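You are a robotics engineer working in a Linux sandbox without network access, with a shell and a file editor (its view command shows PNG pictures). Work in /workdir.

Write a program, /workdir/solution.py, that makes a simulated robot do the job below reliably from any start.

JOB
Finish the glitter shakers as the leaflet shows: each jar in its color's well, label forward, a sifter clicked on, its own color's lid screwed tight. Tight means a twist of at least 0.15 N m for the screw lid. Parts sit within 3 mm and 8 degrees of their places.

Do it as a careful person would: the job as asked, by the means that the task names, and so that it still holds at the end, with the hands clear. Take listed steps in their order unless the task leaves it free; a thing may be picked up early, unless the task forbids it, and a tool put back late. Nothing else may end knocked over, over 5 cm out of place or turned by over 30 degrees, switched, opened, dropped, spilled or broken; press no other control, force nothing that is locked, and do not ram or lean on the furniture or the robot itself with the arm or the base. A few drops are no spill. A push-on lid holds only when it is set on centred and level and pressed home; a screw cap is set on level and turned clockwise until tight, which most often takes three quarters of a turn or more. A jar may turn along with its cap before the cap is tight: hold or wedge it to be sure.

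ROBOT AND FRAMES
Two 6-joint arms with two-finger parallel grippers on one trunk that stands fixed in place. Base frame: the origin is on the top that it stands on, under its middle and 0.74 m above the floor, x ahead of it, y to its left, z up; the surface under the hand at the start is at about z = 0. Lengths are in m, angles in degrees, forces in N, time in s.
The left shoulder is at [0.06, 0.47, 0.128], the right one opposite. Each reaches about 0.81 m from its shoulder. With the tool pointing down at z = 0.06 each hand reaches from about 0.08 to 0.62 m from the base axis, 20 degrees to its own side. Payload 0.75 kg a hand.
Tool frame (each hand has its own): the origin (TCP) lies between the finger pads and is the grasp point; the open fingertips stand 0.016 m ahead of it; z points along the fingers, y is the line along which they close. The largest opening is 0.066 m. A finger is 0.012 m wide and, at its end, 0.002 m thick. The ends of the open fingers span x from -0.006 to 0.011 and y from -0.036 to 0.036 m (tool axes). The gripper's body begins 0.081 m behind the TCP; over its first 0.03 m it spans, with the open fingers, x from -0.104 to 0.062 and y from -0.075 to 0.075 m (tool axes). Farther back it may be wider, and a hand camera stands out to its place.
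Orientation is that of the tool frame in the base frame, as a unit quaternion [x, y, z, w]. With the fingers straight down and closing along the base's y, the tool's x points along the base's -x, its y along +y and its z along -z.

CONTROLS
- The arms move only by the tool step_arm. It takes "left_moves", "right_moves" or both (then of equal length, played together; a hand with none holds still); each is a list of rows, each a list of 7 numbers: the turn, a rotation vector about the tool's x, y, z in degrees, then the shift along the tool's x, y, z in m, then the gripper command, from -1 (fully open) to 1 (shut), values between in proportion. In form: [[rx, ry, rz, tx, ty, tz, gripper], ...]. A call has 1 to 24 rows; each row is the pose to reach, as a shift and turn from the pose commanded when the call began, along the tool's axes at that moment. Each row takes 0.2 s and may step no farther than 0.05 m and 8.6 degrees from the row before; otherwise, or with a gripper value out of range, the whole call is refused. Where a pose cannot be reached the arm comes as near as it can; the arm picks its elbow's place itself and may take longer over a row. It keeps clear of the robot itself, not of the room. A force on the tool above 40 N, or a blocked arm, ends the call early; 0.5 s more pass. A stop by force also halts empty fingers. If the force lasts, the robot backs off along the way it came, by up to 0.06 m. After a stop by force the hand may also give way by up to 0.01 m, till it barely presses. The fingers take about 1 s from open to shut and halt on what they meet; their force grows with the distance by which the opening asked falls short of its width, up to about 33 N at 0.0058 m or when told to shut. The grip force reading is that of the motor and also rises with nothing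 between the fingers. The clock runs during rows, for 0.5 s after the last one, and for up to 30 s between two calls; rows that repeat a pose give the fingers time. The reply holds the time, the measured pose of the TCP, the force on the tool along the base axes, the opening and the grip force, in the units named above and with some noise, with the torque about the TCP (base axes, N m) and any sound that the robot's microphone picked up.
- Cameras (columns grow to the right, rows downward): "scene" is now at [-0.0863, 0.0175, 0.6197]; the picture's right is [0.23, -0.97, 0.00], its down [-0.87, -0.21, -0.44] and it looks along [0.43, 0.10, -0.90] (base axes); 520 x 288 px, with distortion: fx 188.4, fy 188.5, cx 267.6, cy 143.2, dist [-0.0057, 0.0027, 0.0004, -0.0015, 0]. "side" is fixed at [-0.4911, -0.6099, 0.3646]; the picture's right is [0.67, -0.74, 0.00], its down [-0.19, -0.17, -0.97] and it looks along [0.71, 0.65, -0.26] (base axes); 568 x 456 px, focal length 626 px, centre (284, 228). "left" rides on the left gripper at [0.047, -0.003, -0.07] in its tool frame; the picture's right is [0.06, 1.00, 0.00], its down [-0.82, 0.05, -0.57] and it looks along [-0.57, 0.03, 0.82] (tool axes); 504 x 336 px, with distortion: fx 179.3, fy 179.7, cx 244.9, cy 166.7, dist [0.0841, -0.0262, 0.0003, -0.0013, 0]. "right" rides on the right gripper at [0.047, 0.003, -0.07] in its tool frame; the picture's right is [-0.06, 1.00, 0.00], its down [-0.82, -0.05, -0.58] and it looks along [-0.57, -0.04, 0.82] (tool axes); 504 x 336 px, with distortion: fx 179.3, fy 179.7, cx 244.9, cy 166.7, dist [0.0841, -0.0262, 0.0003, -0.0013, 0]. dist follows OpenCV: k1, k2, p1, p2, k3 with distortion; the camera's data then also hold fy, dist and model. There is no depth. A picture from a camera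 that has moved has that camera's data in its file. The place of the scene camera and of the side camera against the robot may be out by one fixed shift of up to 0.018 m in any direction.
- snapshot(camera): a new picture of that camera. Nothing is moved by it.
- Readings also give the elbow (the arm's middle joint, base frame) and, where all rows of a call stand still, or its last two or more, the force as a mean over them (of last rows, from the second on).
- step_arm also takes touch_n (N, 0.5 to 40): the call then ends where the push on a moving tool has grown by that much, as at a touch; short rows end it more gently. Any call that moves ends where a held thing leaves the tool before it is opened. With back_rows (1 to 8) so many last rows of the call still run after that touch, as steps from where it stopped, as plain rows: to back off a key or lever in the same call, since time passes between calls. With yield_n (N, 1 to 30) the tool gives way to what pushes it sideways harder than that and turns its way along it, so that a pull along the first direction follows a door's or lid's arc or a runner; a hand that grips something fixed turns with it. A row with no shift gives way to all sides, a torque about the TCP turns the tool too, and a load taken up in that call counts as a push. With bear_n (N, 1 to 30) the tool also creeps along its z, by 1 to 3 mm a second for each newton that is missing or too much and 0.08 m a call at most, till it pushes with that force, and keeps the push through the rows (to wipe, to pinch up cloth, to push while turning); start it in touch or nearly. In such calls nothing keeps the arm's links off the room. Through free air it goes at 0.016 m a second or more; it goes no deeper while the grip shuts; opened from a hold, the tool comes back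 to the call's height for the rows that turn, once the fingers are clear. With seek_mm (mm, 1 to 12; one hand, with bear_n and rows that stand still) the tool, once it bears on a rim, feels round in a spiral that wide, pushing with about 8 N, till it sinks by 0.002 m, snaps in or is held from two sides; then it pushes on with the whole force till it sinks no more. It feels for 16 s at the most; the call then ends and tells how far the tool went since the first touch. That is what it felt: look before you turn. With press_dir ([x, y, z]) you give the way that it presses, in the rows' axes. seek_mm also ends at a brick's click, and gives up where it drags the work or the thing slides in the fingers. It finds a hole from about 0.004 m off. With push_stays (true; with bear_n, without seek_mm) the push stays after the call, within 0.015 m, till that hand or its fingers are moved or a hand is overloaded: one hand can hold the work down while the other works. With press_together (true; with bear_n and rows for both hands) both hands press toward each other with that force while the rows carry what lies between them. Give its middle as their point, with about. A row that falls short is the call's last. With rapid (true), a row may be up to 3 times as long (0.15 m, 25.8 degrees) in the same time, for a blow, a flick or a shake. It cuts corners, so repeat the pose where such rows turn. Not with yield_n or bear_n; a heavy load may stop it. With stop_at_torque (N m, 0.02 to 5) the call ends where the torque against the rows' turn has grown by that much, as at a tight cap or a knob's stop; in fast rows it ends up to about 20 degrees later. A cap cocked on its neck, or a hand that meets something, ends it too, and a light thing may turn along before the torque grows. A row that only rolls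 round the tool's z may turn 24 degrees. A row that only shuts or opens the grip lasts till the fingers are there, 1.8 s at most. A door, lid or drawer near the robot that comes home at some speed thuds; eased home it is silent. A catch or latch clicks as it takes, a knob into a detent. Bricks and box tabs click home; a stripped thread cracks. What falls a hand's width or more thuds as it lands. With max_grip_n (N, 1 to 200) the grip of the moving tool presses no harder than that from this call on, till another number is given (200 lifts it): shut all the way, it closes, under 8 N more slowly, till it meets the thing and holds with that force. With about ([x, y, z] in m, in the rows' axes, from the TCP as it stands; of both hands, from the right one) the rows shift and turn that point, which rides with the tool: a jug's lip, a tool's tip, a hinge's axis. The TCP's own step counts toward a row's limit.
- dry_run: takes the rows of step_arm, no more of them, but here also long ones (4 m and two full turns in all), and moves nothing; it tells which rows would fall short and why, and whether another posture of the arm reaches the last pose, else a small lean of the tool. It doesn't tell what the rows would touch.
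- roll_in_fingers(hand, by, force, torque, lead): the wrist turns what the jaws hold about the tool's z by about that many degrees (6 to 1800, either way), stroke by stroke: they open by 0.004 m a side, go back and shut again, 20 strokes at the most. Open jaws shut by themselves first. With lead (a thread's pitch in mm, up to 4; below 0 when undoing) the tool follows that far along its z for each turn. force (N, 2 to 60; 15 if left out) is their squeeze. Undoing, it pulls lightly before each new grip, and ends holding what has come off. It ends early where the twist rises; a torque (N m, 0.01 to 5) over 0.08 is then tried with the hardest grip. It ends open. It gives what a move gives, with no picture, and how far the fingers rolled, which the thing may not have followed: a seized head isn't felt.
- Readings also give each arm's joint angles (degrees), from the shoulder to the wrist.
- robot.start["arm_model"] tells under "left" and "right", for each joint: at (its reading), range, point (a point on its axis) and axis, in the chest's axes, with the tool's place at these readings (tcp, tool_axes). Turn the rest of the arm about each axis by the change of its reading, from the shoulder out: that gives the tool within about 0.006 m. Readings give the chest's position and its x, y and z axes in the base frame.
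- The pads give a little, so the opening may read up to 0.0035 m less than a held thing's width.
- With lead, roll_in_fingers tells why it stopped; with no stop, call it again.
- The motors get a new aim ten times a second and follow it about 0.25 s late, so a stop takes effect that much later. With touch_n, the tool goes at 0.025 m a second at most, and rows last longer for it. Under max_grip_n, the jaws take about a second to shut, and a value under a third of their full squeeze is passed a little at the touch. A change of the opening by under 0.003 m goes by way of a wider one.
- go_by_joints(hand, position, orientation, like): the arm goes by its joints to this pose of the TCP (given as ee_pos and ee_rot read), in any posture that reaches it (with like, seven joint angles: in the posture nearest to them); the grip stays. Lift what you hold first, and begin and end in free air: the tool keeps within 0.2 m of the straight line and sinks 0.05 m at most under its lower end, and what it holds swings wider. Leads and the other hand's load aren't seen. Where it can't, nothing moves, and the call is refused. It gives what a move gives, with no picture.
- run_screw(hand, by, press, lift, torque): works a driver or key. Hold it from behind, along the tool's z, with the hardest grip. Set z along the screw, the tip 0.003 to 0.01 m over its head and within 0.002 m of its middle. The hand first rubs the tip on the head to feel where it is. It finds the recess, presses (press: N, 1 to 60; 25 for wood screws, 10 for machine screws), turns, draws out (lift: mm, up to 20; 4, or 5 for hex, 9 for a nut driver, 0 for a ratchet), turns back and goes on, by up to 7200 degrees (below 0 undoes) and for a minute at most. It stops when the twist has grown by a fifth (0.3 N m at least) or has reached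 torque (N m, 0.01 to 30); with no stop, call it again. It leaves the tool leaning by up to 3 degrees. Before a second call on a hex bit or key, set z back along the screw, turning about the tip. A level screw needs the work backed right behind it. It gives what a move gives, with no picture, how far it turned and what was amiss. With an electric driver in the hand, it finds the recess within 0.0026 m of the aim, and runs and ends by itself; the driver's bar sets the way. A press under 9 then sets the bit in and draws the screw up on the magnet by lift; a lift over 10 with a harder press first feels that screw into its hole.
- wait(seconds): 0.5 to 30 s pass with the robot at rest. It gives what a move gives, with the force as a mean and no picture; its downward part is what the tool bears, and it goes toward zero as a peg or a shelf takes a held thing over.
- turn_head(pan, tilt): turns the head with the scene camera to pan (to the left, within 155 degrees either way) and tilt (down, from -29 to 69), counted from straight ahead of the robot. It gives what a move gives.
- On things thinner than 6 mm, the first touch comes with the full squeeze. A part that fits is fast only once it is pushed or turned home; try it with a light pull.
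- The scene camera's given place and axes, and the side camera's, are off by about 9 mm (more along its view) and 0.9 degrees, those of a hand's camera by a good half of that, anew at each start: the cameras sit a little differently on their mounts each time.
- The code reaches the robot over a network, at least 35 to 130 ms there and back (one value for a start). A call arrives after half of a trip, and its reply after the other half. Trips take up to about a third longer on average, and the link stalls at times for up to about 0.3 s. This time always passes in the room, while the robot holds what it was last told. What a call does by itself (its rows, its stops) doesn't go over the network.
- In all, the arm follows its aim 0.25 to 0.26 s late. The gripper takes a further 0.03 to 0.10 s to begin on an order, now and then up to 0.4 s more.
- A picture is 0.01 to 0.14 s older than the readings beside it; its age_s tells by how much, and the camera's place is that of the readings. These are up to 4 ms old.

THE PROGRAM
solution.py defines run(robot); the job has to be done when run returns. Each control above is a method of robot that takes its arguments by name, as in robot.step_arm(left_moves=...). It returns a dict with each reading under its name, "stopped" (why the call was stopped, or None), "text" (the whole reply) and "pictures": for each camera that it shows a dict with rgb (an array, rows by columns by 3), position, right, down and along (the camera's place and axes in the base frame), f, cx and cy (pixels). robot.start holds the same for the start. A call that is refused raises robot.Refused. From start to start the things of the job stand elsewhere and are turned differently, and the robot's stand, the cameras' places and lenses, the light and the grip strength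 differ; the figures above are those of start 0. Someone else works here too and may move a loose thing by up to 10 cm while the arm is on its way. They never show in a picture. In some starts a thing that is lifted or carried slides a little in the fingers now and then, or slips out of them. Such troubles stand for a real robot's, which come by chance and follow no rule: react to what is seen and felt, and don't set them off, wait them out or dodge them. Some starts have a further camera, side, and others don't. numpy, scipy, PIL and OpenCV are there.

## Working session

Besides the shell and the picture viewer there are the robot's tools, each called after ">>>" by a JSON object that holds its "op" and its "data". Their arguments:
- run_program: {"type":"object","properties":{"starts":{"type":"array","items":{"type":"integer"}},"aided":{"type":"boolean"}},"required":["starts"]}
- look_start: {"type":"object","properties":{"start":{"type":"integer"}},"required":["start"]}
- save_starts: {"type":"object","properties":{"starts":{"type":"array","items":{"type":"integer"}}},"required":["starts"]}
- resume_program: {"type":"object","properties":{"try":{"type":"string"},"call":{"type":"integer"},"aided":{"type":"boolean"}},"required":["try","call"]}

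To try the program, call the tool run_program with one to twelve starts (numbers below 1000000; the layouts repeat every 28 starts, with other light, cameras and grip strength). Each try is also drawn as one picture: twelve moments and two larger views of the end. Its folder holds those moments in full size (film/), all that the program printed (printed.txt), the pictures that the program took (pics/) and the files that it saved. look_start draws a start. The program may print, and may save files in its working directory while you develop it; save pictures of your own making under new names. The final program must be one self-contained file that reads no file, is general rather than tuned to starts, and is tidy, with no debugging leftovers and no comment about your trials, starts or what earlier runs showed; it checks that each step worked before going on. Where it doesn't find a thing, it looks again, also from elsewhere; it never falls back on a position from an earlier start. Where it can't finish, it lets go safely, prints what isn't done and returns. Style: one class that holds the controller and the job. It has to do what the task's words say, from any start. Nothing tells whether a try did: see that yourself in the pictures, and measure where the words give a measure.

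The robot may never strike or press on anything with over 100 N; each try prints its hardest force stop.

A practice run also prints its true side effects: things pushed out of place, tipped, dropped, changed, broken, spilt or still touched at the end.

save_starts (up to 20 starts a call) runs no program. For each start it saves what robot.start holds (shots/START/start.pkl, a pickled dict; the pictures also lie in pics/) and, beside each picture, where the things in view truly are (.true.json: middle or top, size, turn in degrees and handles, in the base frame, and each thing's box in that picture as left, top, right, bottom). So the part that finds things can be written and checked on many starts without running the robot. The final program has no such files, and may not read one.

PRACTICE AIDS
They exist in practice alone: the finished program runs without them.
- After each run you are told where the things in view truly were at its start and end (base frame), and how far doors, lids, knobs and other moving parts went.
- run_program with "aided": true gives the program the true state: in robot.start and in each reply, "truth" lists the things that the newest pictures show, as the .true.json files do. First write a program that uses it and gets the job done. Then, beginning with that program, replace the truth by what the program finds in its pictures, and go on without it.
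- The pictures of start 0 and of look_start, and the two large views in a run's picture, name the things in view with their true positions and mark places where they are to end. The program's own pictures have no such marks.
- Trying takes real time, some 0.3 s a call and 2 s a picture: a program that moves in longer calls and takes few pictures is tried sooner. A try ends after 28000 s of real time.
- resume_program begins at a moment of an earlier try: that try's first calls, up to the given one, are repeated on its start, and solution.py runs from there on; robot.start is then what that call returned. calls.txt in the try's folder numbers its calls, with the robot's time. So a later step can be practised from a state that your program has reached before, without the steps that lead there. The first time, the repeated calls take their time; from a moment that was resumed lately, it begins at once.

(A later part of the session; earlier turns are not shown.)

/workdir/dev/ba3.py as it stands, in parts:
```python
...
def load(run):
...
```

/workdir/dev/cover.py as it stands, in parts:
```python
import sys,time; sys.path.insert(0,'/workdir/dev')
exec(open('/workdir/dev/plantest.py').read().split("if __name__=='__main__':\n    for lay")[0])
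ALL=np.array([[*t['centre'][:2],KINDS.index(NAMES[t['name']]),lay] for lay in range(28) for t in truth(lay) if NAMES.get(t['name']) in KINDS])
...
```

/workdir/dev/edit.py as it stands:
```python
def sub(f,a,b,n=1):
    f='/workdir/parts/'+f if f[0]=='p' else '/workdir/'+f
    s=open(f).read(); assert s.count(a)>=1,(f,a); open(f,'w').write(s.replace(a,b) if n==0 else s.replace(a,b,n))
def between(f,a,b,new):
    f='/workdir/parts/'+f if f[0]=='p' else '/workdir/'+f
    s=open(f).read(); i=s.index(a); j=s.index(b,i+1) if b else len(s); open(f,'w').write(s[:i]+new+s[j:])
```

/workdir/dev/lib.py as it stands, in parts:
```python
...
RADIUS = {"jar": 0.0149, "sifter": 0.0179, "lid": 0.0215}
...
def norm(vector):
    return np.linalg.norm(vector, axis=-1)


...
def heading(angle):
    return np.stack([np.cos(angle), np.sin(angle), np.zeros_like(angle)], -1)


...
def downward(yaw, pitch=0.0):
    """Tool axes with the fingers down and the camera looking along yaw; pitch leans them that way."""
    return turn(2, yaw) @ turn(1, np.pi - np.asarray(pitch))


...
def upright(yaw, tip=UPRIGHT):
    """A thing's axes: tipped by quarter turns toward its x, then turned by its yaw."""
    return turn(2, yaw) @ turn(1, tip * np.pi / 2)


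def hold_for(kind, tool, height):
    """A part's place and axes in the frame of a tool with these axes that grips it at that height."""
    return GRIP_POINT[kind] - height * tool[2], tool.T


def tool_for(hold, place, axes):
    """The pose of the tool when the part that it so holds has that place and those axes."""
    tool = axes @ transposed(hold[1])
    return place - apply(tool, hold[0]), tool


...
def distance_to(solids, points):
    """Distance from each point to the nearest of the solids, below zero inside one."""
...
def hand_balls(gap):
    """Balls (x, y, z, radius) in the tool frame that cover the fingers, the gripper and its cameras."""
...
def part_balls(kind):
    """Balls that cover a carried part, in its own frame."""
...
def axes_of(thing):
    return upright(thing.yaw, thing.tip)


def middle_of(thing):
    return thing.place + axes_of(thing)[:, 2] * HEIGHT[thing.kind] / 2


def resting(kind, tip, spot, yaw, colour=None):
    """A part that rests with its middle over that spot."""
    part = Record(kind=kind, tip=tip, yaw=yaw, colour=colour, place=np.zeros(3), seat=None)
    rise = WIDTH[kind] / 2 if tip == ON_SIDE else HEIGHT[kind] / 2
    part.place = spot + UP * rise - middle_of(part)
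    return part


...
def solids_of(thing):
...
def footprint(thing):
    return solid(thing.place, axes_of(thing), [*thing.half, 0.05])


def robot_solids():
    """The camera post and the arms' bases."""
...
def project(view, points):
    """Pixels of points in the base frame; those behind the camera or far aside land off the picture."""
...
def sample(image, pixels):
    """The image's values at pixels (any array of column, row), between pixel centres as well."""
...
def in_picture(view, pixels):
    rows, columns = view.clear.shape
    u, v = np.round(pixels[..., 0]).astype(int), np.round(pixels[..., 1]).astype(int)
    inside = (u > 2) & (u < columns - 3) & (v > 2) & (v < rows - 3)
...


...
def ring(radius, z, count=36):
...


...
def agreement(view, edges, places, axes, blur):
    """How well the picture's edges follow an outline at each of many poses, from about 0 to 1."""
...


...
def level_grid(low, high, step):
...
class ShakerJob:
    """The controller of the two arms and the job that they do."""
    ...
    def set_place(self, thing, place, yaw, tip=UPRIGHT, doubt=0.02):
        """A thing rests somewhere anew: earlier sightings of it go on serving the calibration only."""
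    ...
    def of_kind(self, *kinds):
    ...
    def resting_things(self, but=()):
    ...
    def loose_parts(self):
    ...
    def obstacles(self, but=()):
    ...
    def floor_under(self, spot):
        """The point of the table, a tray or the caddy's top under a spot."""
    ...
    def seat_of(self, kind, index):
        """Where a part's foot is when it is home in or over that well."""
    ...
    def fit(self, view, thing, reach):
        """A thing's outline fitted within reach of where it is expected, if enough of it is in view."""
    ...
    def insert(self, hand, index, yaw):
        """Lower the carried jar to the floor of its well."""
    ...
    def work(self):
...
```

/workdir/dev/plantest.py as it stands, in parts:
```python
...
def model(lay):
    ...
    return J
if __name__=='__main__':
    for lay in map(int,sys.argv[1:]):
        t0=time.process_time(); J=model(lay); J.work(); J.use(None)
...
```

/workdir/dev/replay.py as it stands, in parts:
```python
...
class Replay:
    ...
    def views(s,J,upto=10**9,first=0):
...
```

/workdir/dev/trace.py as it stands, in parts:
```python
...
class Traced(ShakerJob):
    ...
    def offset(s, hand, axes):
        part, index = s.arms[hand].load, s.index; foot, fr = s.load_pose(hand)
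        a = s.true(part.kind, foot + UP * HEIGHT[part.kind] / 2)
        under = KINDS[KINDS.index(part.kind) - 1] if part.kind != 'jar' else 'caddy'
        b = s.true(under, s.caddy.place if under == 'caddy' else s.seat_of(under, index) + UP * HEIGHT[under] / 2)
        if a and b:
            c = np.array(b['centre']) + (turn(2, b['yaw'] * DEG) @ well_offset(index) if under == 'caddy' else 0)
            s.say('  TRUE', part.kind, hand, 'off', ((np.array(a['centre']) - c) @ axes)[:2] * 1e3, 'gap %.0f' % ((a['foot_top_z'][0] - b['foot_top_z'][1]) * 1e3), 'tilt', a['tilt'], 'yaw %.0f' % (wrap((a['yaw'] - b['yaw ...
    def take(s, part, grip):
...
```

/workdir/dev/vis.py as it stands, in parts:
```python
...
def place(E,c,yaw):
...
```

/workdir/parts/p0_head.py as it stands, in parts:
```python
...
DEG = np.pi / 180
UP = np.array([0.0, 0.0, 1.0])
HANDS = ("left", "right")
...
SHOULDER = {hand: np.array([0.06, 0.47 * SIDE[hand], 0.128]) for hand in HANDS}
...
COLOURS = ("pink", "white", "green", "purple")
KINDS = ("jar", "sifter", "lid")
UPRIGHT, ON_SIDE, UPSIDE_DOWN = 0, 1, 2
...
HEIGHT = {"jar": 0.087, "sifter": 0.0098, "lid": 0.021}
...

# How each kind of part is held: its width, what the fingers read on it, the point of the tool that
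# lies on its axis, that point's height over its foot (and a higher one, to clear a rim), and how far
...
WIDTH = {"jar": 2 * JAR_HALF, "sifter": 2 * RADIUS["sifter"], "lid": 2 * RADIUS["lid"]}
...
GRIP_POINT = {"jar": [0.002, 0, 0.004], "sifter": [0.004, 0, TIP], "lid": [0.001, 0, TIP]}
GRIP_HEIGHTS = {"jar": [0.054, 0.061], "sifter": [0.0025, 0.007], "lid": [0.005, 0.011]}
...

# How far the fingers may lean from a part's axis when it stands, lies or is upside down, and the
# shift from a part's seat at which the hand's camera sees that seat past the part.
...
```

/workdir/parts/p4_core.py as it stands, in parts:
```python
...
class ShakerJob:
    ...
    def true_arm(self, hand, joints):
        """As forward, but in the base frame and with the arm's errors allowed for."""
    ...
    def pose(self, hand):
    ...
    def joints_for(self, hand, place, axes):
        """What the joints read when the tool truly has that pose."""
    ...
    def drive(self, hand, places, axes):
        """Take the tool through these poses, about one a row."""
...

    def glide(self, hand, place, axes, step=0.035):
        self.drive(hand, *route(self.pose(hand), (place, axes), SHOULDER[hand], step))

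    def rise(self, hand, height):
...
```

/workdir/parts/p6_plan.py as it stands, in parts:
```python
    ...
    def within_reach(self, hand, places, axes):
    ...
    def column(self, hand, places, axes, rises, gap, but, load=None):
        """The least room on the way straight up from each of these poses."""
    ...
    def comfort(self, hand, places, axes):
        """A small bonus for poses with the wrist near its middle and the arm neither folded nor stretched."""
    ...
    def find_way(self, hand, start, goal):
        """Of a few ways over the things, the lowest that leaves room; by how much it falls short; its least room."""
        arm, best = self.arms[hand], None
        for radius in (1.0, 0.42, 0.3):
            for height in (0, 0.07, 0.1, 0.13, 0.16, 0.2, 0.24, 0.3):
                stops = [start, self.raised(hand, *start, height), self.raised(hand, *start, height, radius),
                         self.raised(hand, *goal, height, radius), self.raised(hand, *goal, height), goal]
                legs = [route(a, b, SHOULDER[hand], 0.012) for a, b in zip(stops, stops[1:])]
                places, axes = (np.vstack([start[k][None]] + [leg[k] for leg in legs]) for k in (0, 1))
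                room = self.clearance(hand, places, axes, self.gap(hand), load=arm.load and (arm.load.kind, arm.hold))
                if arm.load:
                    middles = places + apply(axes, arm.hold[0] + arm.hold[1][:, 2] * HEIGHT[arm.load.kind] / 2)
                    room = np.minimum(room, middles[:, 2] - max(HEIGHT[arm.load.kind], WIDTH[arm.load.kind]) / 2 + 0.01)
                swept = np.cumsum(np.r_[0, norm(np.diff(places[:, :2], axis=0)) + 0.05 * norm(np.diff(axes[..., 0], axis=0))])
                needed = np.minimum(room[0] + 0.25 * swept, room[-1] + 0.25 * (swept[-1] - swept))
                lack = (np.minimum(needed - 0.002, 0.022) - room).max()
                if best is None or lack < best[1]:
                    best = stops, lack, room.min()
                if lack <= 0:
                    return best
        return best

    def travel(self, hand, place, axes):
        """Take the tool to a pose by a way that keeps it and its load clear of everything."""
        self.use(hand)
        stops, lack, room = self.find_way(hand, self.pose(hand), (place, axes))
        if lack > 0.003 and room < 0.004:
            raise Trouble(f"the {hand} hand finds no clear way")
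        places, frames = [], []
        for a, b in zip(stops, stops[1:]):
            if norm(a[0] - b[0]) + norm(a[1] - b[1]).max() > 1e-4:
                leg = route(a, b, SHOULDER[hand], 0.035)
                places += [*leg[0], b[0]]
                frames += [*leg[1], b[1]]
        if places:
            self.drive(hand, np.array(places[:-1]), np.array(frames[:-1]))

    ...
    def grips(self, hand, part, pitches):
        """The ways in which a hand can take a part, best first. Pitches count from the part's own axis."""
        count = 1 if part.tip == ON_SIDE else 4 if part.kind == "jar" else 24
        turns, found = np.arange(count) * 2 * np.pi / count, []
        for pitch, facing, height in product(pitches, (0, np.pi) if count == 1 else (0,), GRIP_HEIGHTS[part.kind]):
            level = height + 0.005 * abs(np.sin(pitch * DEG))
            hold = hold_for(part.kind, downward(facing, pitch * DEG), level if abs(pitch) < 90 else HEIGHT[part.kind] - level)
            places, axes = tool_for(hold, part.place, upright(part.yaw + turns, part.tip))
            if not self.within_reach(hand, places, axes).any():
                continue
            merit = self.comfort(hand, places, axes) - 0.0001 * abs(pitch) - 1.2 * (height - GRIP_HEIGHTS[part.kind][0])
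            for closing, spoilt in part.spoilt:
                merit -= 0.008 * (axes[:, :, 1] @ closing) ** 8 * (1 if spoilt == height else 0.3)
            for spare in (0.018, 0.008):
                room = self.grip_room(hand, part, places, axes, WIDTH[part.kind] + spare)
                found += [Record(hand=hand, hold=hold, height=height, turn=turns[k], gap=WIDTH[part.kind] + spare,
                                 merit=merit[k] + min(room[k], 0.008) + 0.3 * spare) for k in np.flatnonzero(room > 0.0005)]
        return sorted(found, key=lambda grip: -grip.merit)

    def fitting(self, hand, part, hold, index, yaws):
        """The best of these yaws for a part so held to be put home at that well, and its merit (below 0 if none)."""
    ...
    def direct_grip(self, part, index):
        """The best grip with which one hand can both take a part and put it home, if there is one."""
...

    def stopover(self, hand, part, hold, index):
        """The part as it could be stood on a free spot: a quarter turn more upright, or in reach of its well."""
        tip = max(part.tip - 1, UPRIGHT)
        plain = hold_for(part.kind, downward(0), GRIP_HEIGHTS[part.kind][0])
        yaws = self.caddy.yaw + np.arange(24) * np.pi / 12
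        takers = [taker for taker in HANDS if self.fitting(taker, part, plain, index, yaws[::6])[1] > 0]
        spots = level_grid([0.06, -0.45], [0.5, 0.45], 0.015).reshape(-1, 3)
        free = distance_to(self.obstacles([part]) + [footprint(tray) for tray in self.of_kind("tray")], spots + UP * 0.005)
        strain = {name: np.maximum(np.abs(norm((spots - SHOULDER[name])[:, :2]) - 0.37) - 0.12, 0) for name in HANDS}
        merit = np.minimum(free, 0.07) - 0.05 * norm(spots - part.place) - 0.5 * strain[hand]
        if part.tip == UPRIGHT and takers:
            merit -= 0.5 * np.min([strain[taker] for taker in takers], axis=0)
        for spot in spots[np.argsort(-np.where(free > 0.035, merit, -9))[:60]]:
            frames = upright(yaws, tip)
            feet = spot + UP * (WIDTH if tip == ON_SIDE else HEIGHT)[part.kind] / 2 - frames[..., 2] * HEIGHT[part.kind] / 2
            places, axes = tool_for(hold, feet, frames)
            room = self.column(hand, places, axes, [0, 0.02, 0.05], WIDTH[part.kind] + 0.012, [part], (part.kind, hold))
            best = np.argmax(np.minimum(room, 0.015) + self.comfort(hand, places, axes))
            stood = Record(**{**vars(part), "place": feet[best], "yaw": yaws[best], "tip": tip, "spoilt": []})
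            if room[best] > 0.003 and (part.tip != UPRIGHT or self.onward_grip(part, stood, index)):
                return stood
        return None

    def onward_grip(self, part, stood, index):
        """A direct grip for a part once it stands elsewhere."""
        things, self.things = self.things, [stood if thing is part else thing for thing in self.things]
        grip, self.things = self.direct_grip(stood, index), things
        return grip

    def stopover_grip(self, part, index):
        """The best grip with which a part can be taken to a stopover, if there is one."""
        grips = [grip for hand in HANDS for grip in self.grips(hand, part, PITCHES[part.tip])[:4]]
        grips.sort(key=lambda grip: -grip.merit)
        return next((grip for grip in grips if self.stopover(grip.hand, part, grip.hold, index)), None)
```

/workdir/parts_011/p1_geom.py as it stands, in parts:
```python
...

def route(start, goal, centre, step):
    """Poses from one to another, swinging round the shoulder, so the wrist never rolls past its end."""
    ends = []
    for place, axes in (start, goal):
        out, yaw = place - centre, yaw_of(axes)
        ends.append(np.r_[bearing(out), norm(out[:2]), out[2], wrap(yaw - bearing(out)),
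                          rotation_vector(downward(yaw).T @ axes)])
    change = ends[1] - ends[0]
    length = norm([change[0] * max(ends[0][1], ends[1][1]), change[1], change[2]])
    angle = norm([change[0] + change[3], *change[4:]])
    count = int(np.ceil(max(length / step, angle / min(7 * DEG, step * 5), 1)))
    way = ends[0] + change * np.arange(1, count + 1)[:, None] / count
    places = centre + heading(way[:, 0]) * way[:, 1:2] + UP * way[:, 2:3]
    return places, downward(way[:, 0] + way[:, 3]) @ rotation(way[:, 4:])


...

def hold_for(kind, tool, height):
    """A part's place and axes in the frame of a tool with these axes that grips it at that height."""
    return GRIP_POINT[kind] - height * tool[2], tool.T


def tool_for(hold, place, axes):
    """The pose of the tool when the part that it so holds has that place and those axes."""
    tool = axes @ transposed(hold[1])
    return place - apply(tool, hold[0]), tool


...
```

```bash
cd /workdir; export OMP_NUM_THREADS=1; cp -r parts parts_015; cat dev/edit.py
python3 - <<'E'
exec(open('dev/edit.py').read())
between('p0_head.py','# How far the fingers may lean','PEEK =','''# How far the fingers may lean from a part's axis when it stands, lies or is upside down: first the leans
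# that let it be turned upright by a quarter, then those that only move it. The shift from a part's seat
# at which the hand's camera sees that seat past the part.
PITCHES = (((0, 10, 18, 26, 34, 42, -12, -22, -32, -42),),
           ((35, 42, 48, 55, -35, -42, -48, -55), (90, 75, 105, 120, -90, -75, -105, -120)),
           ((132, 138, -132, -138), (180, 165, 150, -165, -150)))
''')
between('p6_plan.py','    def stopover(self','    def stopover_grip','''    def stopover(self, hand, part, hold, index):
        """The part as it could be set down on a free spot for a better grip, a quarter turn more upright if it can be."""
        tip = part.tip - 1 if part.tip and (upright(0, part.tip - 1) @ hold[1][2])[2] < -0.5 else part.tip
        plain = hold_for(part.kind, downward(0), GRIP_HEIGHTS[part.kind][0])
        yaws = self.caddy.yaw + np.arange(24) * np.pi / 12
        takers = [taker for taker in HANDS if self.fitting(taker, part, plain, index, yaws[::6])[1] > 0]
        spots = level_grid([0.06, -0.45], [0.5, 0.45], 0.015).reshape(-1, 3)
        free = distance_to(self.obstacles([part]) + [footprint(tray) for tray in self.of_kind("tray")], spots + UP * 0.005)
        strain = {name: np.maximum(np.abs(norm((spots - SHOULDER[name])[:, :2]) - 0.37) - 0.12, 0) for name in HANDS}
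        merit = np.minimum(free, 0.1 if tip else 0.07) - 0.05 * norm(spots - part.place) - 0.5 * strain[hand]
        if part.tip == UPRIGHT and takers:
            merit -= 0.5 * np.min([strain[taker] for taker in takers], axis=0)
        for spot in spots[np.argsort(-np.where(free > 0.035, merit, -9))[:60]]:
            frames = upright(yaws, tip)
            feet = spot + UP * (WIDTH if tip == ON_SIDE else HEIGHT)[part.kind] / 2 - frames[..., 2] * HEIGHT[part.kind] / 2
            places, axes = tool_for(hold, feet, frames)
            room = self.column(hand, places, axes, [0, 0.02, 0.05], WIDTH[part.kind] + 0.012, [part], (part.kind, hold))
            for best in np.argsort(-np.minimum(room, 0.015) - self.comfort(hand, places, axes))[:8 if tip else 1]:
                stood = Record(**{**vars(part), "place": feet[best], "yaw": yaws[best], "tip": tip, "spoilt": []})
                if room[best] > 0.003 and (part.tip and not tip or self.onward_grip(part, stood, index)):
                    return stood
        return None

    def onward_grip(self, part, stood, index):
        """A grip that takes a part on once it rests elsewhere: home if it stands, else more upright."""
        things, self.things = self.things, [stood if thing is part else thing for thing in self.things]
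        if stood.tip == UPRIGHT:
            grip = self.direct_grip(stood, index)
        else:
            grip = next((grip for hand in HANDS for grip in self.grips(hand, stood, PITCHES[stood.tip][0]) if grip.room > 0.004), None)
        self.things = things
        return grip

''')
between('p6_plan.py','        grips = [grip for hand in HANDS for grip in self.grips(hand, part, PITCHES[part.tip])[:4]]','XXXX','''''') if 0 else None
sub('p6_plan.py','''        grips = [grip for hand in HANDS for grip in self.grips(hand, part, PITCHES[part.tip])[:4]]
        grips.sort(key=lambda grip: -grip.merit)
        return next((grip for grip in grips if self.stopover(grip.hand, part, grip.hold, index)), None)''','''        for pitches in PITCHES[part.tip]:
            grips = [grip for hand in HANDS for grip in self.grips(hand, part, pitches)[:4]]
            for grip in sorted(grips, key=lambda grip: -grip.merit):
                if self.stopover(grip.hand, part, grip.hold, index):
                    return grip
        return None''')
sub('p6_plan.py','''                found += [Record(hand=hand, hold=hold, height=height, turn=turns[k], gap=WIDTH[part.kind] + spare,
                                 merit=''','''                found += [Record(hand=hand, hold=hold, height=height, turn=turns[k], gap=WIDTH[part.kind] + spare, room=room[k],
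                                 merit=''')
E
cat > dev/mc.py <<'E'
"""Monte Carlo of the planning for dropped parts."""
import sys; exec(open('/workdir/dev/plantest.py').read().split("if __name__=='__main__':\n    for lay")[0])
def fallen(J,part,tip,rng,well):
    a,b=part.place[:2],J.seat_of('jar',well)[:2]
    while True:
        spot=np.r_[a+(b-a)*rng.uniform(0,1.05)+rng.normal(size=2)*.055,0]; yaw=rng.uniform(-np.pi,np.pi); best=None
        ob=[s for t in J.resting_things([part]) if t.kind!='tray' for s in solids_of(t)]+J.heaps+robot_solids(); B=part_balls(part.kind)
        for r in np.arange(0,.07,.003):
            for ang in rng.permutation(16)*np.pi/8:
                t=resting(part.kind,tip,spot+r*heading(ang),yaw); pts=B[:,:3]@axes_of(t).T+t.place
                if (distance_to(ob,pts)-B[:,3]).min()>0:
                    t=resting(part.kind,tip,J.floor_under(middle_of(t)),yaw); J.set_place(part,t.place,yaw,tip); return r
if __name__=='__main__':
    kind,tip,n0,n1=sys.argv[1],int(sys.argv[2]),int(sys.argv[3]),int(sys.argv[4]); ok=0
    for n in range(n0,n1):
        rng=np.random.default_rng(n); J=model(n%28); t0=time.process_time()
        for k in KINDS[:KINDS.index(kind)+1]:
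            P=J.of_kind(k); w=rng.integers(4)
            for i in range(4):
                p=next(p for p in P if p.seat is None and p.colour in(None,COLOURS[i]))
                if k==kind and i==w: part=p; p.seat=9
                elif k!=kind or rng.random()<.5: p.seat=i; p.home=True; J.set_place(p,J.seat_of(k,i),J.caddy.yaw)
                else: p.seat=9
            for p in P:
                if p.seat==9: p.seat=None; p.caught=p is not part
        r=fallen(J,part,tip,rng,w); at=middle_of(part)
        J.open_tasks=lambda:(kind,[w]) if not part.home and J.tries[kind,w]<6 else None
        import io,contextlib
        with contextlib.redirect_stdout(io.StringIO()): J.work()
        ok+=part.home
        if not part.home or '-v' in sys.argv: print(n,part.home,at.round(3),'yaw %.0f'%(part.yaw/DEG),'pushed' if r else '','%.0fs'%(time.process_time()-t0),' '.join(J.log),flush=True)
    print(kind,tip,ok,'of',n1-n0)
E
python3 dev/build.py; (timeout 500 python3 dev/mc.py jar 1 0 40 -v > tmp/mc1.txt 2>&1 &  timeout 500 python3 dev/mc.py sifter 2 0 30 -v > tmp/mc2.txt 2>&1; wait); cat tmp/mc1.txt tmp/mc2.txt | cut -c1-170
```

```text
def sub(f,a,b,n=1):
    f='/workdir/parts/'+f if f[0]=='p' else '/workdir/'+f
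    s=open(f).read(); assert s.count(a)>=1,(f,a); open(f,'w').write(s.replace(a,b) if n==0 else s.replace(a,b,n))
def between(f,a,b,new):
    f='/workdir/parts/'+f if f[0]=='p' else '/workdir/'+f
    s=open(f).read(); i=s.index(a); j=s.index(b,i+1) if b else len(s); open(f,'w').write(s[:i]+new+s[j:])
0 True [0.4  0.1  0.02] yaw -54 pushed 1s lJ(p55) > lJ > rJ
1 True [0.33 0.13 0.02] yaw -359 pushed 1s lJ(p30) > lJ(p55) > lJ
2 False [0.38 0.04 0.02] yaw 271  1s lJ > lJ(p55) > lJ >
3 True [0.47 0.24 0.02] yaw -360  1s lJ(p35)(r2.8) > lJ > rJ
4 False [0.32 0.21 0.02] yaw -117 pushed 0s 
5 True [0.19 0.05 0.02] yaw -90 pushed 1s lJ(p42) > lJ
no leaflet 6
6 True [0.18 0.18 0.02] yaw -266  0s lJ(p35) > lJ
7 True [0.26 0.27 0.02] yaw -266  1s lJ > lJ(p35) > lJ
8 False [0.4  0.13 0.02] yaw -99 pushed 0s 
9 False [0.24 0.22 0.02] yaw 151  0s 
10 True [0.34 0.34 0.02] yaw -5  0s lJ(p48) > lJ
11 True [0.41 0.2  0.02] yaw -270  1s lJ > lJ(p35) > lJ
12 True [0.25 0.29 0.02] yaw -76 pushed 0s lJ(p48) > lJ
13 False [0.19 0.06 0.02] yaw -179 pushed 0s 
14 True [0.34 0.24 0.02] yaw -271  0s lJ(p55) > lJ
15 False [0.26 0.15 0.02] yaw -92  1s lJ(p15)(r0.9) > lJ(p35) > lJ >
16 False [0.2  0.13 0.02] yaw 109 pushed 0s 
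17 False [0.24 0.06 0.02] yaw 85  0s 
18 True [0.17 0.02 0.02] yaw -12 pushed 1s lJ(p15) > lJ(p35) > lJ
19 True [0.03 0.15 0.02] yaw -270  0s lJ(p55) > lJ
20 True [0.24 0.02 0.02] yaw -358  0s lJ(p55) > lJ
21 True [0.19 0.19 0.02] yaw -3  0s lJ(p55) > lJ
22 True [0.14 0.2  0.02] yaw -359  0s lJ(p35) > lJ
23 True [0.03 0.22 0.02] yaw -178  1s lJ(p15) > rJ(p35) > lJ
24 True [0.2  0.19 0.02] yaw -270 pushed 0s lJ(p35)(r1.7) > lJ
25 True [0.48 0.09 0.02] yaw -93  0s lJ(p48) > rJ
26 True [0.39 0.15 0.02] yaw -358 pushed 1s lJ(p42) > lJ > rJ
27 True [0.24 0.15 0.02] yaw -269 pushed 0s lJ^(p48)(r0.7) > lJ
28 True [0.31 0.29 0.02] yaw -54  0s lJ(p35) > lJ
29 True [0.23 0.31 0.02] yaw -359  0s lJ(p35) > lJ
30 True [ 0.36 -0.13  0.02] yaw -179 pushed 0s rJ(p35) > rJ
31 True [0.4  0.2  0.02] yaw -270 pushed 1s lJ(p30)(r1.4) > lJ(p42) > lJ
32 True [0.23 0.29 0.02] yaw -130  0s lJ(p55) > lJ
33 True [0.01 0.14 0.02] yaw -270  0s lJ(p55) > lJ [lack 1 room 16]
no leaflet 6
34 True [0.35 0.18 0.02] yaw -356  0s lJ(p15) > lJ(p48) > lJ
35 True [0.27 0.26 0.02] yaw -86  0s lJ(p35) > lJ
36 True [0.41 0.13 0.02] yaw -90 pushed 1s lJ > lJ(p35) > lJ
37 True [0.43 0.08 0.02] yaw -114 pushed 1s lJ > rJ(p35) > lJ
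38 False [0.17 0.17 0.02] yaw -1 pushed 0s 
39 False [0.4  0.03 0.02] yaw -98 pushed 0s 
jar 1 30 of 40
0 False [0.38 0.09 0.01] yaw 141 pushed 1s lS(p42) > lS(p42) > lS(p48) >
1 True [ 0.16 -0.14  0.01] yaw 0  1s rS(p42) > rS(p55) > rS
2 True [0.33 0.01 0.01] yaw 195 pushed 1s lS(p42) > lS(p48) > lS
3 False [ 0.45 -0.37  0.01] yaw 75  1s rS(p42) > rS(p48) > rS >
4 False [ 0.44 -0.05  0.01] yaw 380  2s rS(p48) > rS(p48) > rS(p48) >
5 False [0.42 0.01 0.01] yaw 105  1s lS(p42) > lS(p42) > lS(p48) >
no leaflet 6
6 False [ 0.26 -0.01  0.01] yaw 109 pushed 1s rS(p48) > rS(p42) > rS(p35) >
7 False [ 0.12 -0.14  0.01] yaw 154  1s rS(p42) > rS(p42) > rS(p35) >
8 False [0.27 0.02 0.01] yaw 105 pushed 3s lS(p48) > lS(p42) > lS(p15) >
9 False [0.14 0.11 0.01] yaw 456 pushed 6s lS(p42) > rS(p15) > lS(p15) >
10 False [ 0.43 -0.01  0.01] yaw 145  1s rS(p42) > rS(p42) > rS(p42) >
11 True [0.21 0.06 0.01] yaw 315  1s lS(p42) > lS(p55) > lS
12 False [ 0.29 -0.12  0.01] yaw 194  2s rS(p48) > rS(p48) > rS(p48) >
13 True [ 0.08 -0.18  0.01] yaw 300  1s rS(p42) > lS(p35) > lS
14 False [ 0.38 -0.03  0.01] yaw 224  2s rS(p48) > rS(p48) > rS(p48) >
15 False [ 0.4  -0.01  0.01] yaw 223 pushed 2s rS(p15)(r2.2) [lack 0 room 0] > rS(p42) > rS(p48) >
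16 False [0.22 0.03 0.01] yaw -75 pushed 5s lS(p48) > lS(p42) > lS(p15) >
17 True [ 0.38 -0.34  0.01] yaw 60  1s rS(p42) > rS(p48) > rS
18 False [0.34 0.   0.01] yaw 513 pushed 2s rS(p42) > rS(p48) > rS(p48) >
19 False [ 0.14 -0.12  0.01] yaw 195 pushed 1s rS^(p42)(r0.6) > rS(p42) > rS(p48) >
20 False [ 0.34 -0.03  0.01] yaw 167  2s rS(p48) > lS(p48) > lS(p48) >
21 False [0.14 0.02 0.01] yaw 522  1s rS(p42) > rS(p42) > rS(p35) >
22 True [0.15 0.2  0.01] yaw 315  1s lS(p42) > lS(p48) > lS
23 False [0.21 0.04 0.01] yaw 197  2s rS(p48) > rS(p48) > rS(p48) >
24 False [0.25 0.01 0.01] yaw 75  1s lS(p48) > lS(p42) > lS(p48) >
25 False [ 0.4  -0.23  0.01] yaw -63  1s rS(p42) > rS(p42) > rS(p42) >
26 False [ 0.27 -0.08  0.01] yaw 257 pushed 1s rS(p48) > rS(p42) > rS(p55) >
27 False [ 0.26 -0.    0.01] yaw 241 pushed 2s rS(p48) > lS(p42) > lS(p42) >
28 False [ 0.35 -0.24  0.01] yaw 186 pushed 1s rS(p42)(r2.7) > rS(p42) > rS(p55) >
29 False [ 0.29 -0.26  0.01] yaw -89  1s rS(p42) > rS(p55) > rS >
sifter 2 6 of 30
```

```bash
cd /workdir; export OMP_NUM_THREADS=1; python3 - <<'E'
exec(open('dev/edit.py').read())
between('p0_head.py','# How each kind of part is held','WIDTH =','''# How each kind of part is held: its width, what the fingers read on it, the point of the tool that lies
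# on its axis, that point's height over its foot (and a higher one, to clear a rim), how far past the
# axis leaning fingers reach at these heights, and how far over its grip the hand takes a look.
''')
sub('p0_head.py','HOVER =','''GRIP_DEPTHS = {"jar": [0.0, -0.021], "sifter": [0.005, 0.003], "lid": [0.005, 0.003]}
HOVER =''')
between('p1_geom.py','def hold_for','def tool_for','''def hold_for(kind, tool, height, depth=0.0):
    """A part's place and axes in the frame of a tool with these axes that grips it at that height and depth."""
    return GRIP_POINT[kind] - np.array([depth * tool[0, 2], 0, height]) @ tool, tool.T


''')
between('p6_plan.py','        for pitch, facing, height in product','            places, axes = tool_for(hold, part.place','''        for pitch, (height, depth) in product(pitches, zip(GRIP_HEIGHTS[part.kind], GRIP_DEPTHS[part.kind])):
            tool = downward(np.pi if part.tip and pitch < 0 else 0, pitch * DEG)
            level = height + 0.005 * abs(tool[0, 2])
            hold = hold_for(part.kind, tool, HEIGHT[part.kind] - level if part.tip == UPSIDE_DOWN else level, depth)
''')
sub('dev/mc.py','J.tries[kind,w]<6','J.tries[kind,w]<14')
E
python3 dev/build.py; (timeout 500 python3 dev/mc.py jar 1 0 120  > tmp/mc1.txt 2>&1 &  timeout 500 python3 dev/mc.py sifter 2 0 30 -v > tmp/mc2.txt 2>&1; wait); cat tmp/mc1.txt tmp/mc2.txt | cut -c1-170
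```

```text
1 False [0.33 0.13 0.02] yaw -33 pushed 1s 
4 False [0.32 0.21 0.02] yaw -117 pushed 1s 
no leaflet 6
8 False [0.4  0.13 0.02] yaw -99 pushed 2s 
13 False [0.19 0.06 0.02] yaw -179 pushed 2s 
17 False [0.24 0.06 0.02] yaw 85  1s 
18 False [0.17 0.02 0.02] yaw 28 pushed 2s 
31 False [0.4  0.2  0.02] yaw -116 pushed 1s 
no leaflet 6
36 False [0.41 0.13 0.02] yaw 135 pushed 0s 
37 False [0.43 0.08 0.02] yaw -157 pushed 1s 
38 False [0.17 0.17 0.02] yaw -1 pushed 1s 
39 False [0.4  0.03 0.02] yaw -98 pushed 1s 
40 False [0.25 0.2  0.02] yaw -58 pushed 1s 
42 False [0.19 0.44 0.02] yaw 103 pushed 1s 
43 False [0.41 0.11 0.02] yaw -85 pushed 1s 
44 False [0.21 0.14 0.02] yaw -58 pushed 1s 
49 False [0.3  0.17 0.02] yaw 178  1s 
no leaflet 6
66 False [0.25 0.22 0.02] yaw -22  1s 
71 False [0.27 0.36 0.02] yaw -107  1s 
89 False [0.2  0.05 0.02] yaw 58 pushed 1s 
no leaflet 6
93 False [0.13 0.11 0.02] yaw -21 pushed 1s 
106 False [0.36 0.17 0.02] yaw -111  1s 
107 False [0.21 0.18 0.02] yaw 176  1s 
113 False [0.43 0.24 0.02] yaw -119 pushed 1s 
114 False [0.29 0.02 0.02] yaw 5 pushed 1s 
117 False [0.31 0.23 0.02] yaw -39 pushed 1s 
no leaflet 6
jar 1 95 of 120
0 True [0.38 0.09 0.01] yaw 300 pushed 2s lS(p42) > lS(p35) > lS
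1 True [ 0.16 -0.14  0.01] yaw 0  1s rS(p42) > rS(p55) > rS
2 True [0.33 0.01 0.01] yaw 195 pushed 1s lS(p42) > lS(p55) > lS
3 True [ 0.45 -0.37  0.01] yaw 315  2s rS(p42) > rS(p42) > rS > lS
4 True [ 0.44 -0.05  0.01] yaw 315  3s rS(p48) > rS(p35) > rS > lS
5 True [0.42 0.01 0.01] yaw 60  2s lS(p42) > lS(p55) > lS > rS
no leaflet 6
6 True [ 0.26 -0.01  0.01] yaw 60 pushed 1s rS(p48) > rS(p55) > rS
7 False [ 0.12 -0.14  0.01] yaw 199  11s rS(p42) > rS(p15) > rS(p15) > rS(p15) > rS(p15) > rS(p15) > rS(p15) >
8 True [0.27 0.02 0.01] yaw 300 pushed 1s lS(p48) > lS(p55) > lS
9 False [0.14 0.11 0.01] yaw 456 pushed 17s lS(p48) > lS(p15) > lS(p15) > lS(p15) > lS(p15) > lS(p15) > lS(p15) >
10 True [ 0.43 -0.01  0.01] yaw 300  2s rS(p42) > rS(p48) [lack 10 room 12] > rS > lS
11 True [0.21 0.06 0.01] yaw 315  1s lS(p42) > lS(p55) > lS
12 False [ 0.29 -0.12  0.01] yaw 149  12s rS(p48) > [lack 23 room -1] [lack 23 room -1] [lack 23 room -1] [lack 23 room -1] [lack 23 room -1] [lack 23 room -1] [lack 23 r
13 True [ 0.08 -0.18  0.01] yaw 300  1s rS(p42) > lS(p35) > lS
14 True [ 0.38 -0.03  0.01] yaw 60  1s rS(p48) > rS(p55) > rS
15 True [ 0.4  -0.01  0.01] yaw 60 pushed 2s rS(p15)(r1.0) [lack 0 room 0] > rS(p42) > rS(p55) > rS
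16 True [0.22 0.03 0.01] yaw 300 pushed 5s lS(p48) > lS(p15) > lS(p35) > lS
17 False [ 0.38 -0.34  0.01] yaw -92  16s rS(p48) > rS(p15) > rS(p15) > rS(p15) > rS(p15) > rS(p15) > rS(p15) >
18 False [0.34 0.   0.01] yaw 453 pushed 16s rS(p42) > lS(p15) > lS(p15) > lS(p15) > lS(p15) > lS(p15) > lS(p15) >
19 False [ 0.14 -0.12  0.01] yaw 180 pushed 11s rS^(p42)(r1.7) > rS(p15) > rS(p15) > rS(p15) > rS(p15) > rS(p15) > rS(p15) >
20 False [ 0.34 -0.03  0.01] yaw -103  18s rS(p42) > rS(p15) > rS(p15) > rS(p15) > rS(p15) > rS(p15) > rS(p15) >
21 False [0.14 0.02 0.01] yaw 387  18s [lack 4 room 18] lS(p42) [lack 2 room 12] > lS(p15) > lS(p15) > lS(p15) > lS(p15) > lS(p15) > lS(p15) >
22 True [0.15 0.2  0.01] yaw 315  1s lS(p42) > lS(p42) > lS
23 True [0.21 0.04 0.01] yaw 300  7s rS(p42) > rS(p15) > lS(p48) > lS
24 True [0.25 0.01 0.01] yaw 315  2s lS(p48) > lS(p35) > lS
25 True [ 0.4  -0.23  0.01] yaw 300  3s rS(p42) > rS(p35) > rS > lS
26 True [ 0.27 -0.08  0.01] yaw 150 pushed 2s rS(p48) > rS(p35) > rS
27 True [ 0.26 -0.    0.01] yaw 300 pushed 2s rS(p48) > lS(p55) > lS
28 True [ 0.35 -0.24  0.01] yaw 150 pushed 1s rS(p42) > rS(p35) > rS
29 True [ 0.29 -0.26  0.01] yaw 300  2s rS(p48) > rS(p55) > rS > lS
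sifter 2 22 of 30
```

```bash
cd /workdir; export OMP_NUM_THREADS=1; cat > dev/t20.py <<'E'
import sys; exec(open('/workdir/dev/mc.py').read().split("if __name__=='__main__':\n    kind")[0])
J=model(1); J.things=[J.caddy]; J.heaps=[]
J.within_reach=lambda h,p,a:np.ones(p.shape[:-1],bool)
for kind in KINDS:
    out=[]
    for pitch in (35,42,48,55,62,70,-35,-42,-48,-55):
        tool=downward(0,pitch*DEG); hold=hold_for(kind,tool,GRIP_HEIGHTS[kind][0]+.005*abs(tool[0,2]),GRIP_DEPTHS[kind][0])
        p,a=tool_for(hold,np.zeros(3),np.eye(3)); B=hand_balls(.05); z=(B[:,:3]@a.T+p)[:,2]-B[:,3]
        out.append('%d: %.1f/%.1f'%(pitch,z[B[:,2]<-.04].min()*1e3,z.min()*1e3))
    print(kind,' '.join(out))
E
python3 dev/t20.py
cat > dev/t21.py <<'E'
import sys; src=open('/workdir/dev/mc.py').read()
src=src.replace("        J.open_tasks=","""        for grp in PITCHES[tip]:
            for h in HANDS:
                G=J.grips(h,part,grp); print(n,h,len(G),[('%.0f'%(np.arccos(-g.hold[1][2,2])/DEG),g.height,'%.1f'%(g.room*1e3),bool(J.stopover(h,part,g.hold,w))) for g in G[:5]])
        print('dist',min((round(float((distance_to(solids_of(t),part_balls(kind)[:,:3]@axes_of(part).T+part.place)-part_balls(kind)[:,3]).min()),4),t.kind) for t in J.things if t is not part))
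        continue
        J.open_tasks=""")
exec(src)
E
for n in 1 17 18 49 66 71 106; do python3 dev/t21.py jar 1 $n $((n+1)) | grep -v " 0 \[\]" | grep -v "^jar"; done
```

```text
jar 35: 78.2/42.7 42: 72.2/43.4 48: 62.9/44.0 55: 51.8/44.9 62: 40.5/40.5 70: 27.6/27.6 -35: 71.8/44.7 -42: 55.9/45.6 -48: 42.0/42.0 -55: 25.6/25.6
sifter 35: 37.7/2.2 42: 30.9/2.1 48: 20.9/2.0 55: 8.8/1.9 62: -3.6/-3.6 70: -17.9/-17.9 -35: 29.0/1.9 -42: 12.0/1.7 -48: -3.0/-3.0 -55: -20.6/-20.6
lid 35: 38.5/3.0 42: 31.4/2.6 48: 21.2/2.3 55: 8.9/1.9 62: -3.7/-3.7 70: -18.2/-18.2 -35: 33.2/6.1 -42: 16.5/6.2 -48: 1.8/1.8 -55: -15.7/-15.7
dist (0.0, 'caddy')
dist (0.0037, 'caddy')
dist (0.0005, 'caddy')
dist (0.0074, 'caddy')
dist (-0.007, 'tray')
dist (-0.0064, 'tray')
dist (0.0057, 'caddy')
```

```bash
cd /workdir; export OMP_NUM_THREADS=1; grep -n "route(" parts/*.py; python3 - <<'E'
exec(open('dev/edit.py').read())
between('p0_head.py','# How each kind of part is held','WIDTH =','''# How each kind of part is held: its width, what the fingers read on it, the point of the tool that lies
# on its axis, that point's height over its foot (and a higher one, to clear a rim), how far past the
# axis leaning fingers reach, and how far over its grip the hand takes a look. A lying jar may also be
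# taken near its foot, or by its upper side alone.
''')
sub('p0_head.py','''GRIP_DEPTHS = {"jar": [0.0, -0.021], "sifter": [0.005, 0.003], "lid": [0.005, 0.003]}
''','''GRIP_DEPTH = {"jar": 0.0, "sifter": 0.005, "lid": 0.005}
''')
sub('p0_head.py','''
# How far the fingers may lean''','''LYING_JAR_GRIPS = [(0.054, -0.021), (0.061, -0.021), (0.022, -0.021)]

# How far the fingers may lean''')
sub('p0_head.py','(35, 42, 48, 55, -35, -42, -48, -55)','(35, 42, 48, 55, -35, -42)')
sub('p6_plan.py','''        for pitch, (height, depth) in product(pitches, zip(GRIP_HEIGHTS[part.kind], GRIP_DEPTHS[part.kind])):
''','''        spots = [(height, GRIP_DEPTH[part.kind]) for height in GRIP_HEIGHTS[part.kind]]
        spots += LYING_JAR_GRIPS if part.kind == "jar" and part.tip else []
        for pitch, (rank, (height, depth)) in product(pitches, enumerate(spots)):
''')
sub('p6_plan.py','1.2 * (height - GRIP_HEIGHTS[part.kind][0])','0.007 * min(rank, 1)')
sub('p1_geom.py','def route(start','def swing(start')
sub('p4_core.py','''    def glide(self, hand, place, axes, step=0.035):
        self.drive(hand, *route(self.pose(hand), (place, axes), SHOULDER[hand], step))
''','''    def route(self, hand, start, goal, step):
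        """Poses from one to another: round the shoulder, or joint by joint where that would pass a joint's end."""
        places, axes = swing(start, goal, SHOULDER[hand], step)
        if self.within_reach(hand, places, axes).all() or not self.within_reach(hand, *goal):
            return places, axes
        first, last = self.joints_for(hand, *start), self.joints_for(hand, *goal)
        count = max(len(places), int(np.abs(last - first).max() / (7 * DEG)))
        return self.true_arm(hand, np.linspace(first, last, count + 1)[1:])[:2]

    def glide(self, hand, place, axes, step=0.035):
        self.drive(hand, *self.route(hand, self.pose(hand), (place, axes), step))
''')
sub('p6_plan.py','route(a, b, SHOULDER[hand], 0.012)','self.route(hand, a, b, 0.012)')
sub('p6_plan.py','route(a, b, SHOULDER[hand], 0.035)','self.route(hand, a, b, 0.035)')
E
python3 dev/build.py; (timeout 550 python3 dev/mc.py jar 1 0 120  > tmp/mc1.txt 2>&1 &  timeout 550 python3 dev/mc.py sifter 2 0 100 > tmp/mc2.txt 2>&1; wait); cat tmp/mc1.txt tmp/mc2.txt | grep -v leaflet| cut -c1-170
```

```text
parts/p1_geom.py:95:def route(start, goal, centre, step):
parts/p4_core.py:377:        self.drive(hand, *route(self.pose(hand), (place, axes), SHOULDER[hand], step))
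parts/p6_plan.py:52:                legs = [route(a, b, SHOULDER[hand], 0.012) for a, b in zip(stops, stops[1:])]
parts/p6_plan.py:76:                leg = route(a, b, SHOULDER[hand], 0.035)
4 False [0.32 0.21 0.02] yaw -117 pushed 3s 
8 False [0.4  0.13 0.02] yaw -99 pushed 3s 
13 False [0.19 0.06 0.02] yaw -179 pushed 4s 
17 False [0.24 0.06 0.02] yaw 85  2s 
38 False [0.17 0.17 0.02] yaw -1 pushed 2s 
39 False [0.4  0.03 0.02] yaw -98 pushed 3s 
42 False [0.19 0.44 0.02] yaw 103 pushed 2s 
43 False [0.41 0.11 0.02] yaw -85 pushed 2s 
49 False [0.3  0.17 0.02] yaw 178  2s 
93 False [0.13 0.11 0.02] yaw -21 pushed 3s 
107 False [0.21 0.18 0.02] yaw 176  1s 
114 False [0.29 0.02 0.02] yaw 5 pushed 2s 
jar 1 108 of 120
36 False [0.39 0.12 0.01] yaw 135 pushed 28s lS(p42) [lack 5 room -2] [lack 5 room -2] [lack 5 room -2] [lack 5 room -2] [lack 5 room -2] [lack 5 room -2] [lack 5 room -2
sifter 2 99 of 100
```

```bash
cd /workdir; export OMP_NUM_THREADS=1; cat > dev/hollow.py <<'E'
import sys,re,glob; sys.path.insert(0,'/workdir/dev')
from lib import *; from replay import *
def feat(view,part):
    top=middle_of(part)+UP*HEIGHT[part.kind]/2; R=RADIUS[part.kind]; out=[]
    for r in (.0012,.0035,.0045):
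        px=project(view,top+ring(R-r,0)[:,:3]); out.append(np.log(sample(view.smooth,px).mean(1)+12)); 
    ok=in_picture(view,px)
    e=ring(R-.0026,0); ag=agreement(view,e,top,np.eye(3),0)
    return np.mean((out[0]-out[1])[ok]),np.mean((out[0]-out[2])[ok]),np.mean(np.abs(out[0]-out[1])[ok]),ag
for run in sys.argv[1:]:
    R=Replay(run); J=ShakerJob(R); J.come_to_rest=lambda h:None; txt=open(R.run+'/out.txt').read().split('\n')
    for i,l in enumerate(txt):
        m=re.match(r'#(\d+) \d+s TAKE (sif|lid\w\w)(@\d)? (\w+) .*\[(.*)\]',l)
        if not m or m[3]=='@1': continue
        m2=re.match(r'#(\d+) \d+s   locate \S+ True',txt[i+1])
        if not m2: continue
        vars(J).update(pickle.load(open(R.run+'/state%04d.pkl'%int(m[1]),'rb'))); n=int(m2[1])
        J.sightings=J.sightings[-1:]; p=np.array(m[5].split(),float)/1e3; part=min(J.loose_parts(),key=lambda t:norm(t.place-p))
        v=R.views(J,n,n-1)[0]; f=J.fit(v,part,.016); part.place=f.place
        print(run[-3:],n,m[2],m[3] or '--',' '.join('%.2f'%x for x in feat(v,part)),flush=True)
E
(python3 dev/hollow.py 015_start169 015_start170 015_start171 015_start172 015_start168 014_start147 014_start148 014_start152 > tmp/h1.txt 2>&1 & python3 dev/hollow.py 015_start173 015_start174 015_start175 014_start153 014_start156 014_start157 014_start159 014_start164 014_start165 014_start166 014_start167 > tmp/h2.txt 2>&1; wait); cat tmp/h1.txt tmp/h2.txt | grep -c -- "--"; grep -h "@2" tmp/h1.txt; for c in 5 6 7 8; do echo col $c; cat tmp/h1.txt tmp/h2.txt | grep -- " -- " | sort -k$c -g | tail -3; done
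```

```text
245
169 769 sif @2 0.39 0.30 0.39 0.75
170 709 sif @2 0.48 0.37 0.48 0.89
170 1113 lidwh @2 0.16 0.27 0.18 0.55
170 1154 lidwh @2 -0.01 -0.00 0.18 0.35
171 846 sif @2 0.42 0.35 0.42 0.88
171 883 sif @2 0.42 0.35 0.42 0.90
172 852 sif @2 0.40 0.28 0.40 0.89
col 5
152 521 sif -- 0.06 0.09 0.07 0.00
152 798 lidgr -- 0.06 0.10 0.08 0.15
168 1323 lidpi -- 0.06 0.09 0.07 0.22
col 6
168 1323 lidpi -- 0.06 0.09 0.07 0.22
171 1433 lidgr -- 0.05 0.09 0.12 0.14
152 798 lidgr -- 0.06 0.10 0.08 0.15
col 7
159 771 lidpu -- -0.08 -0.10 0.09 0.12
152 758 lidgr -- 0.03 0.01 0.10 0.21
171 1433 lidgr -- 0.05 0.09 0.12 0.14
col 8
169 801 lidpu -- -0.01 -0.02 0.06 0.22
169 919 lidwh -- -0.00 0.01 0.08 0.23
175 1153 lidgr -- -0.01 -0.01 0.06 0.23
```

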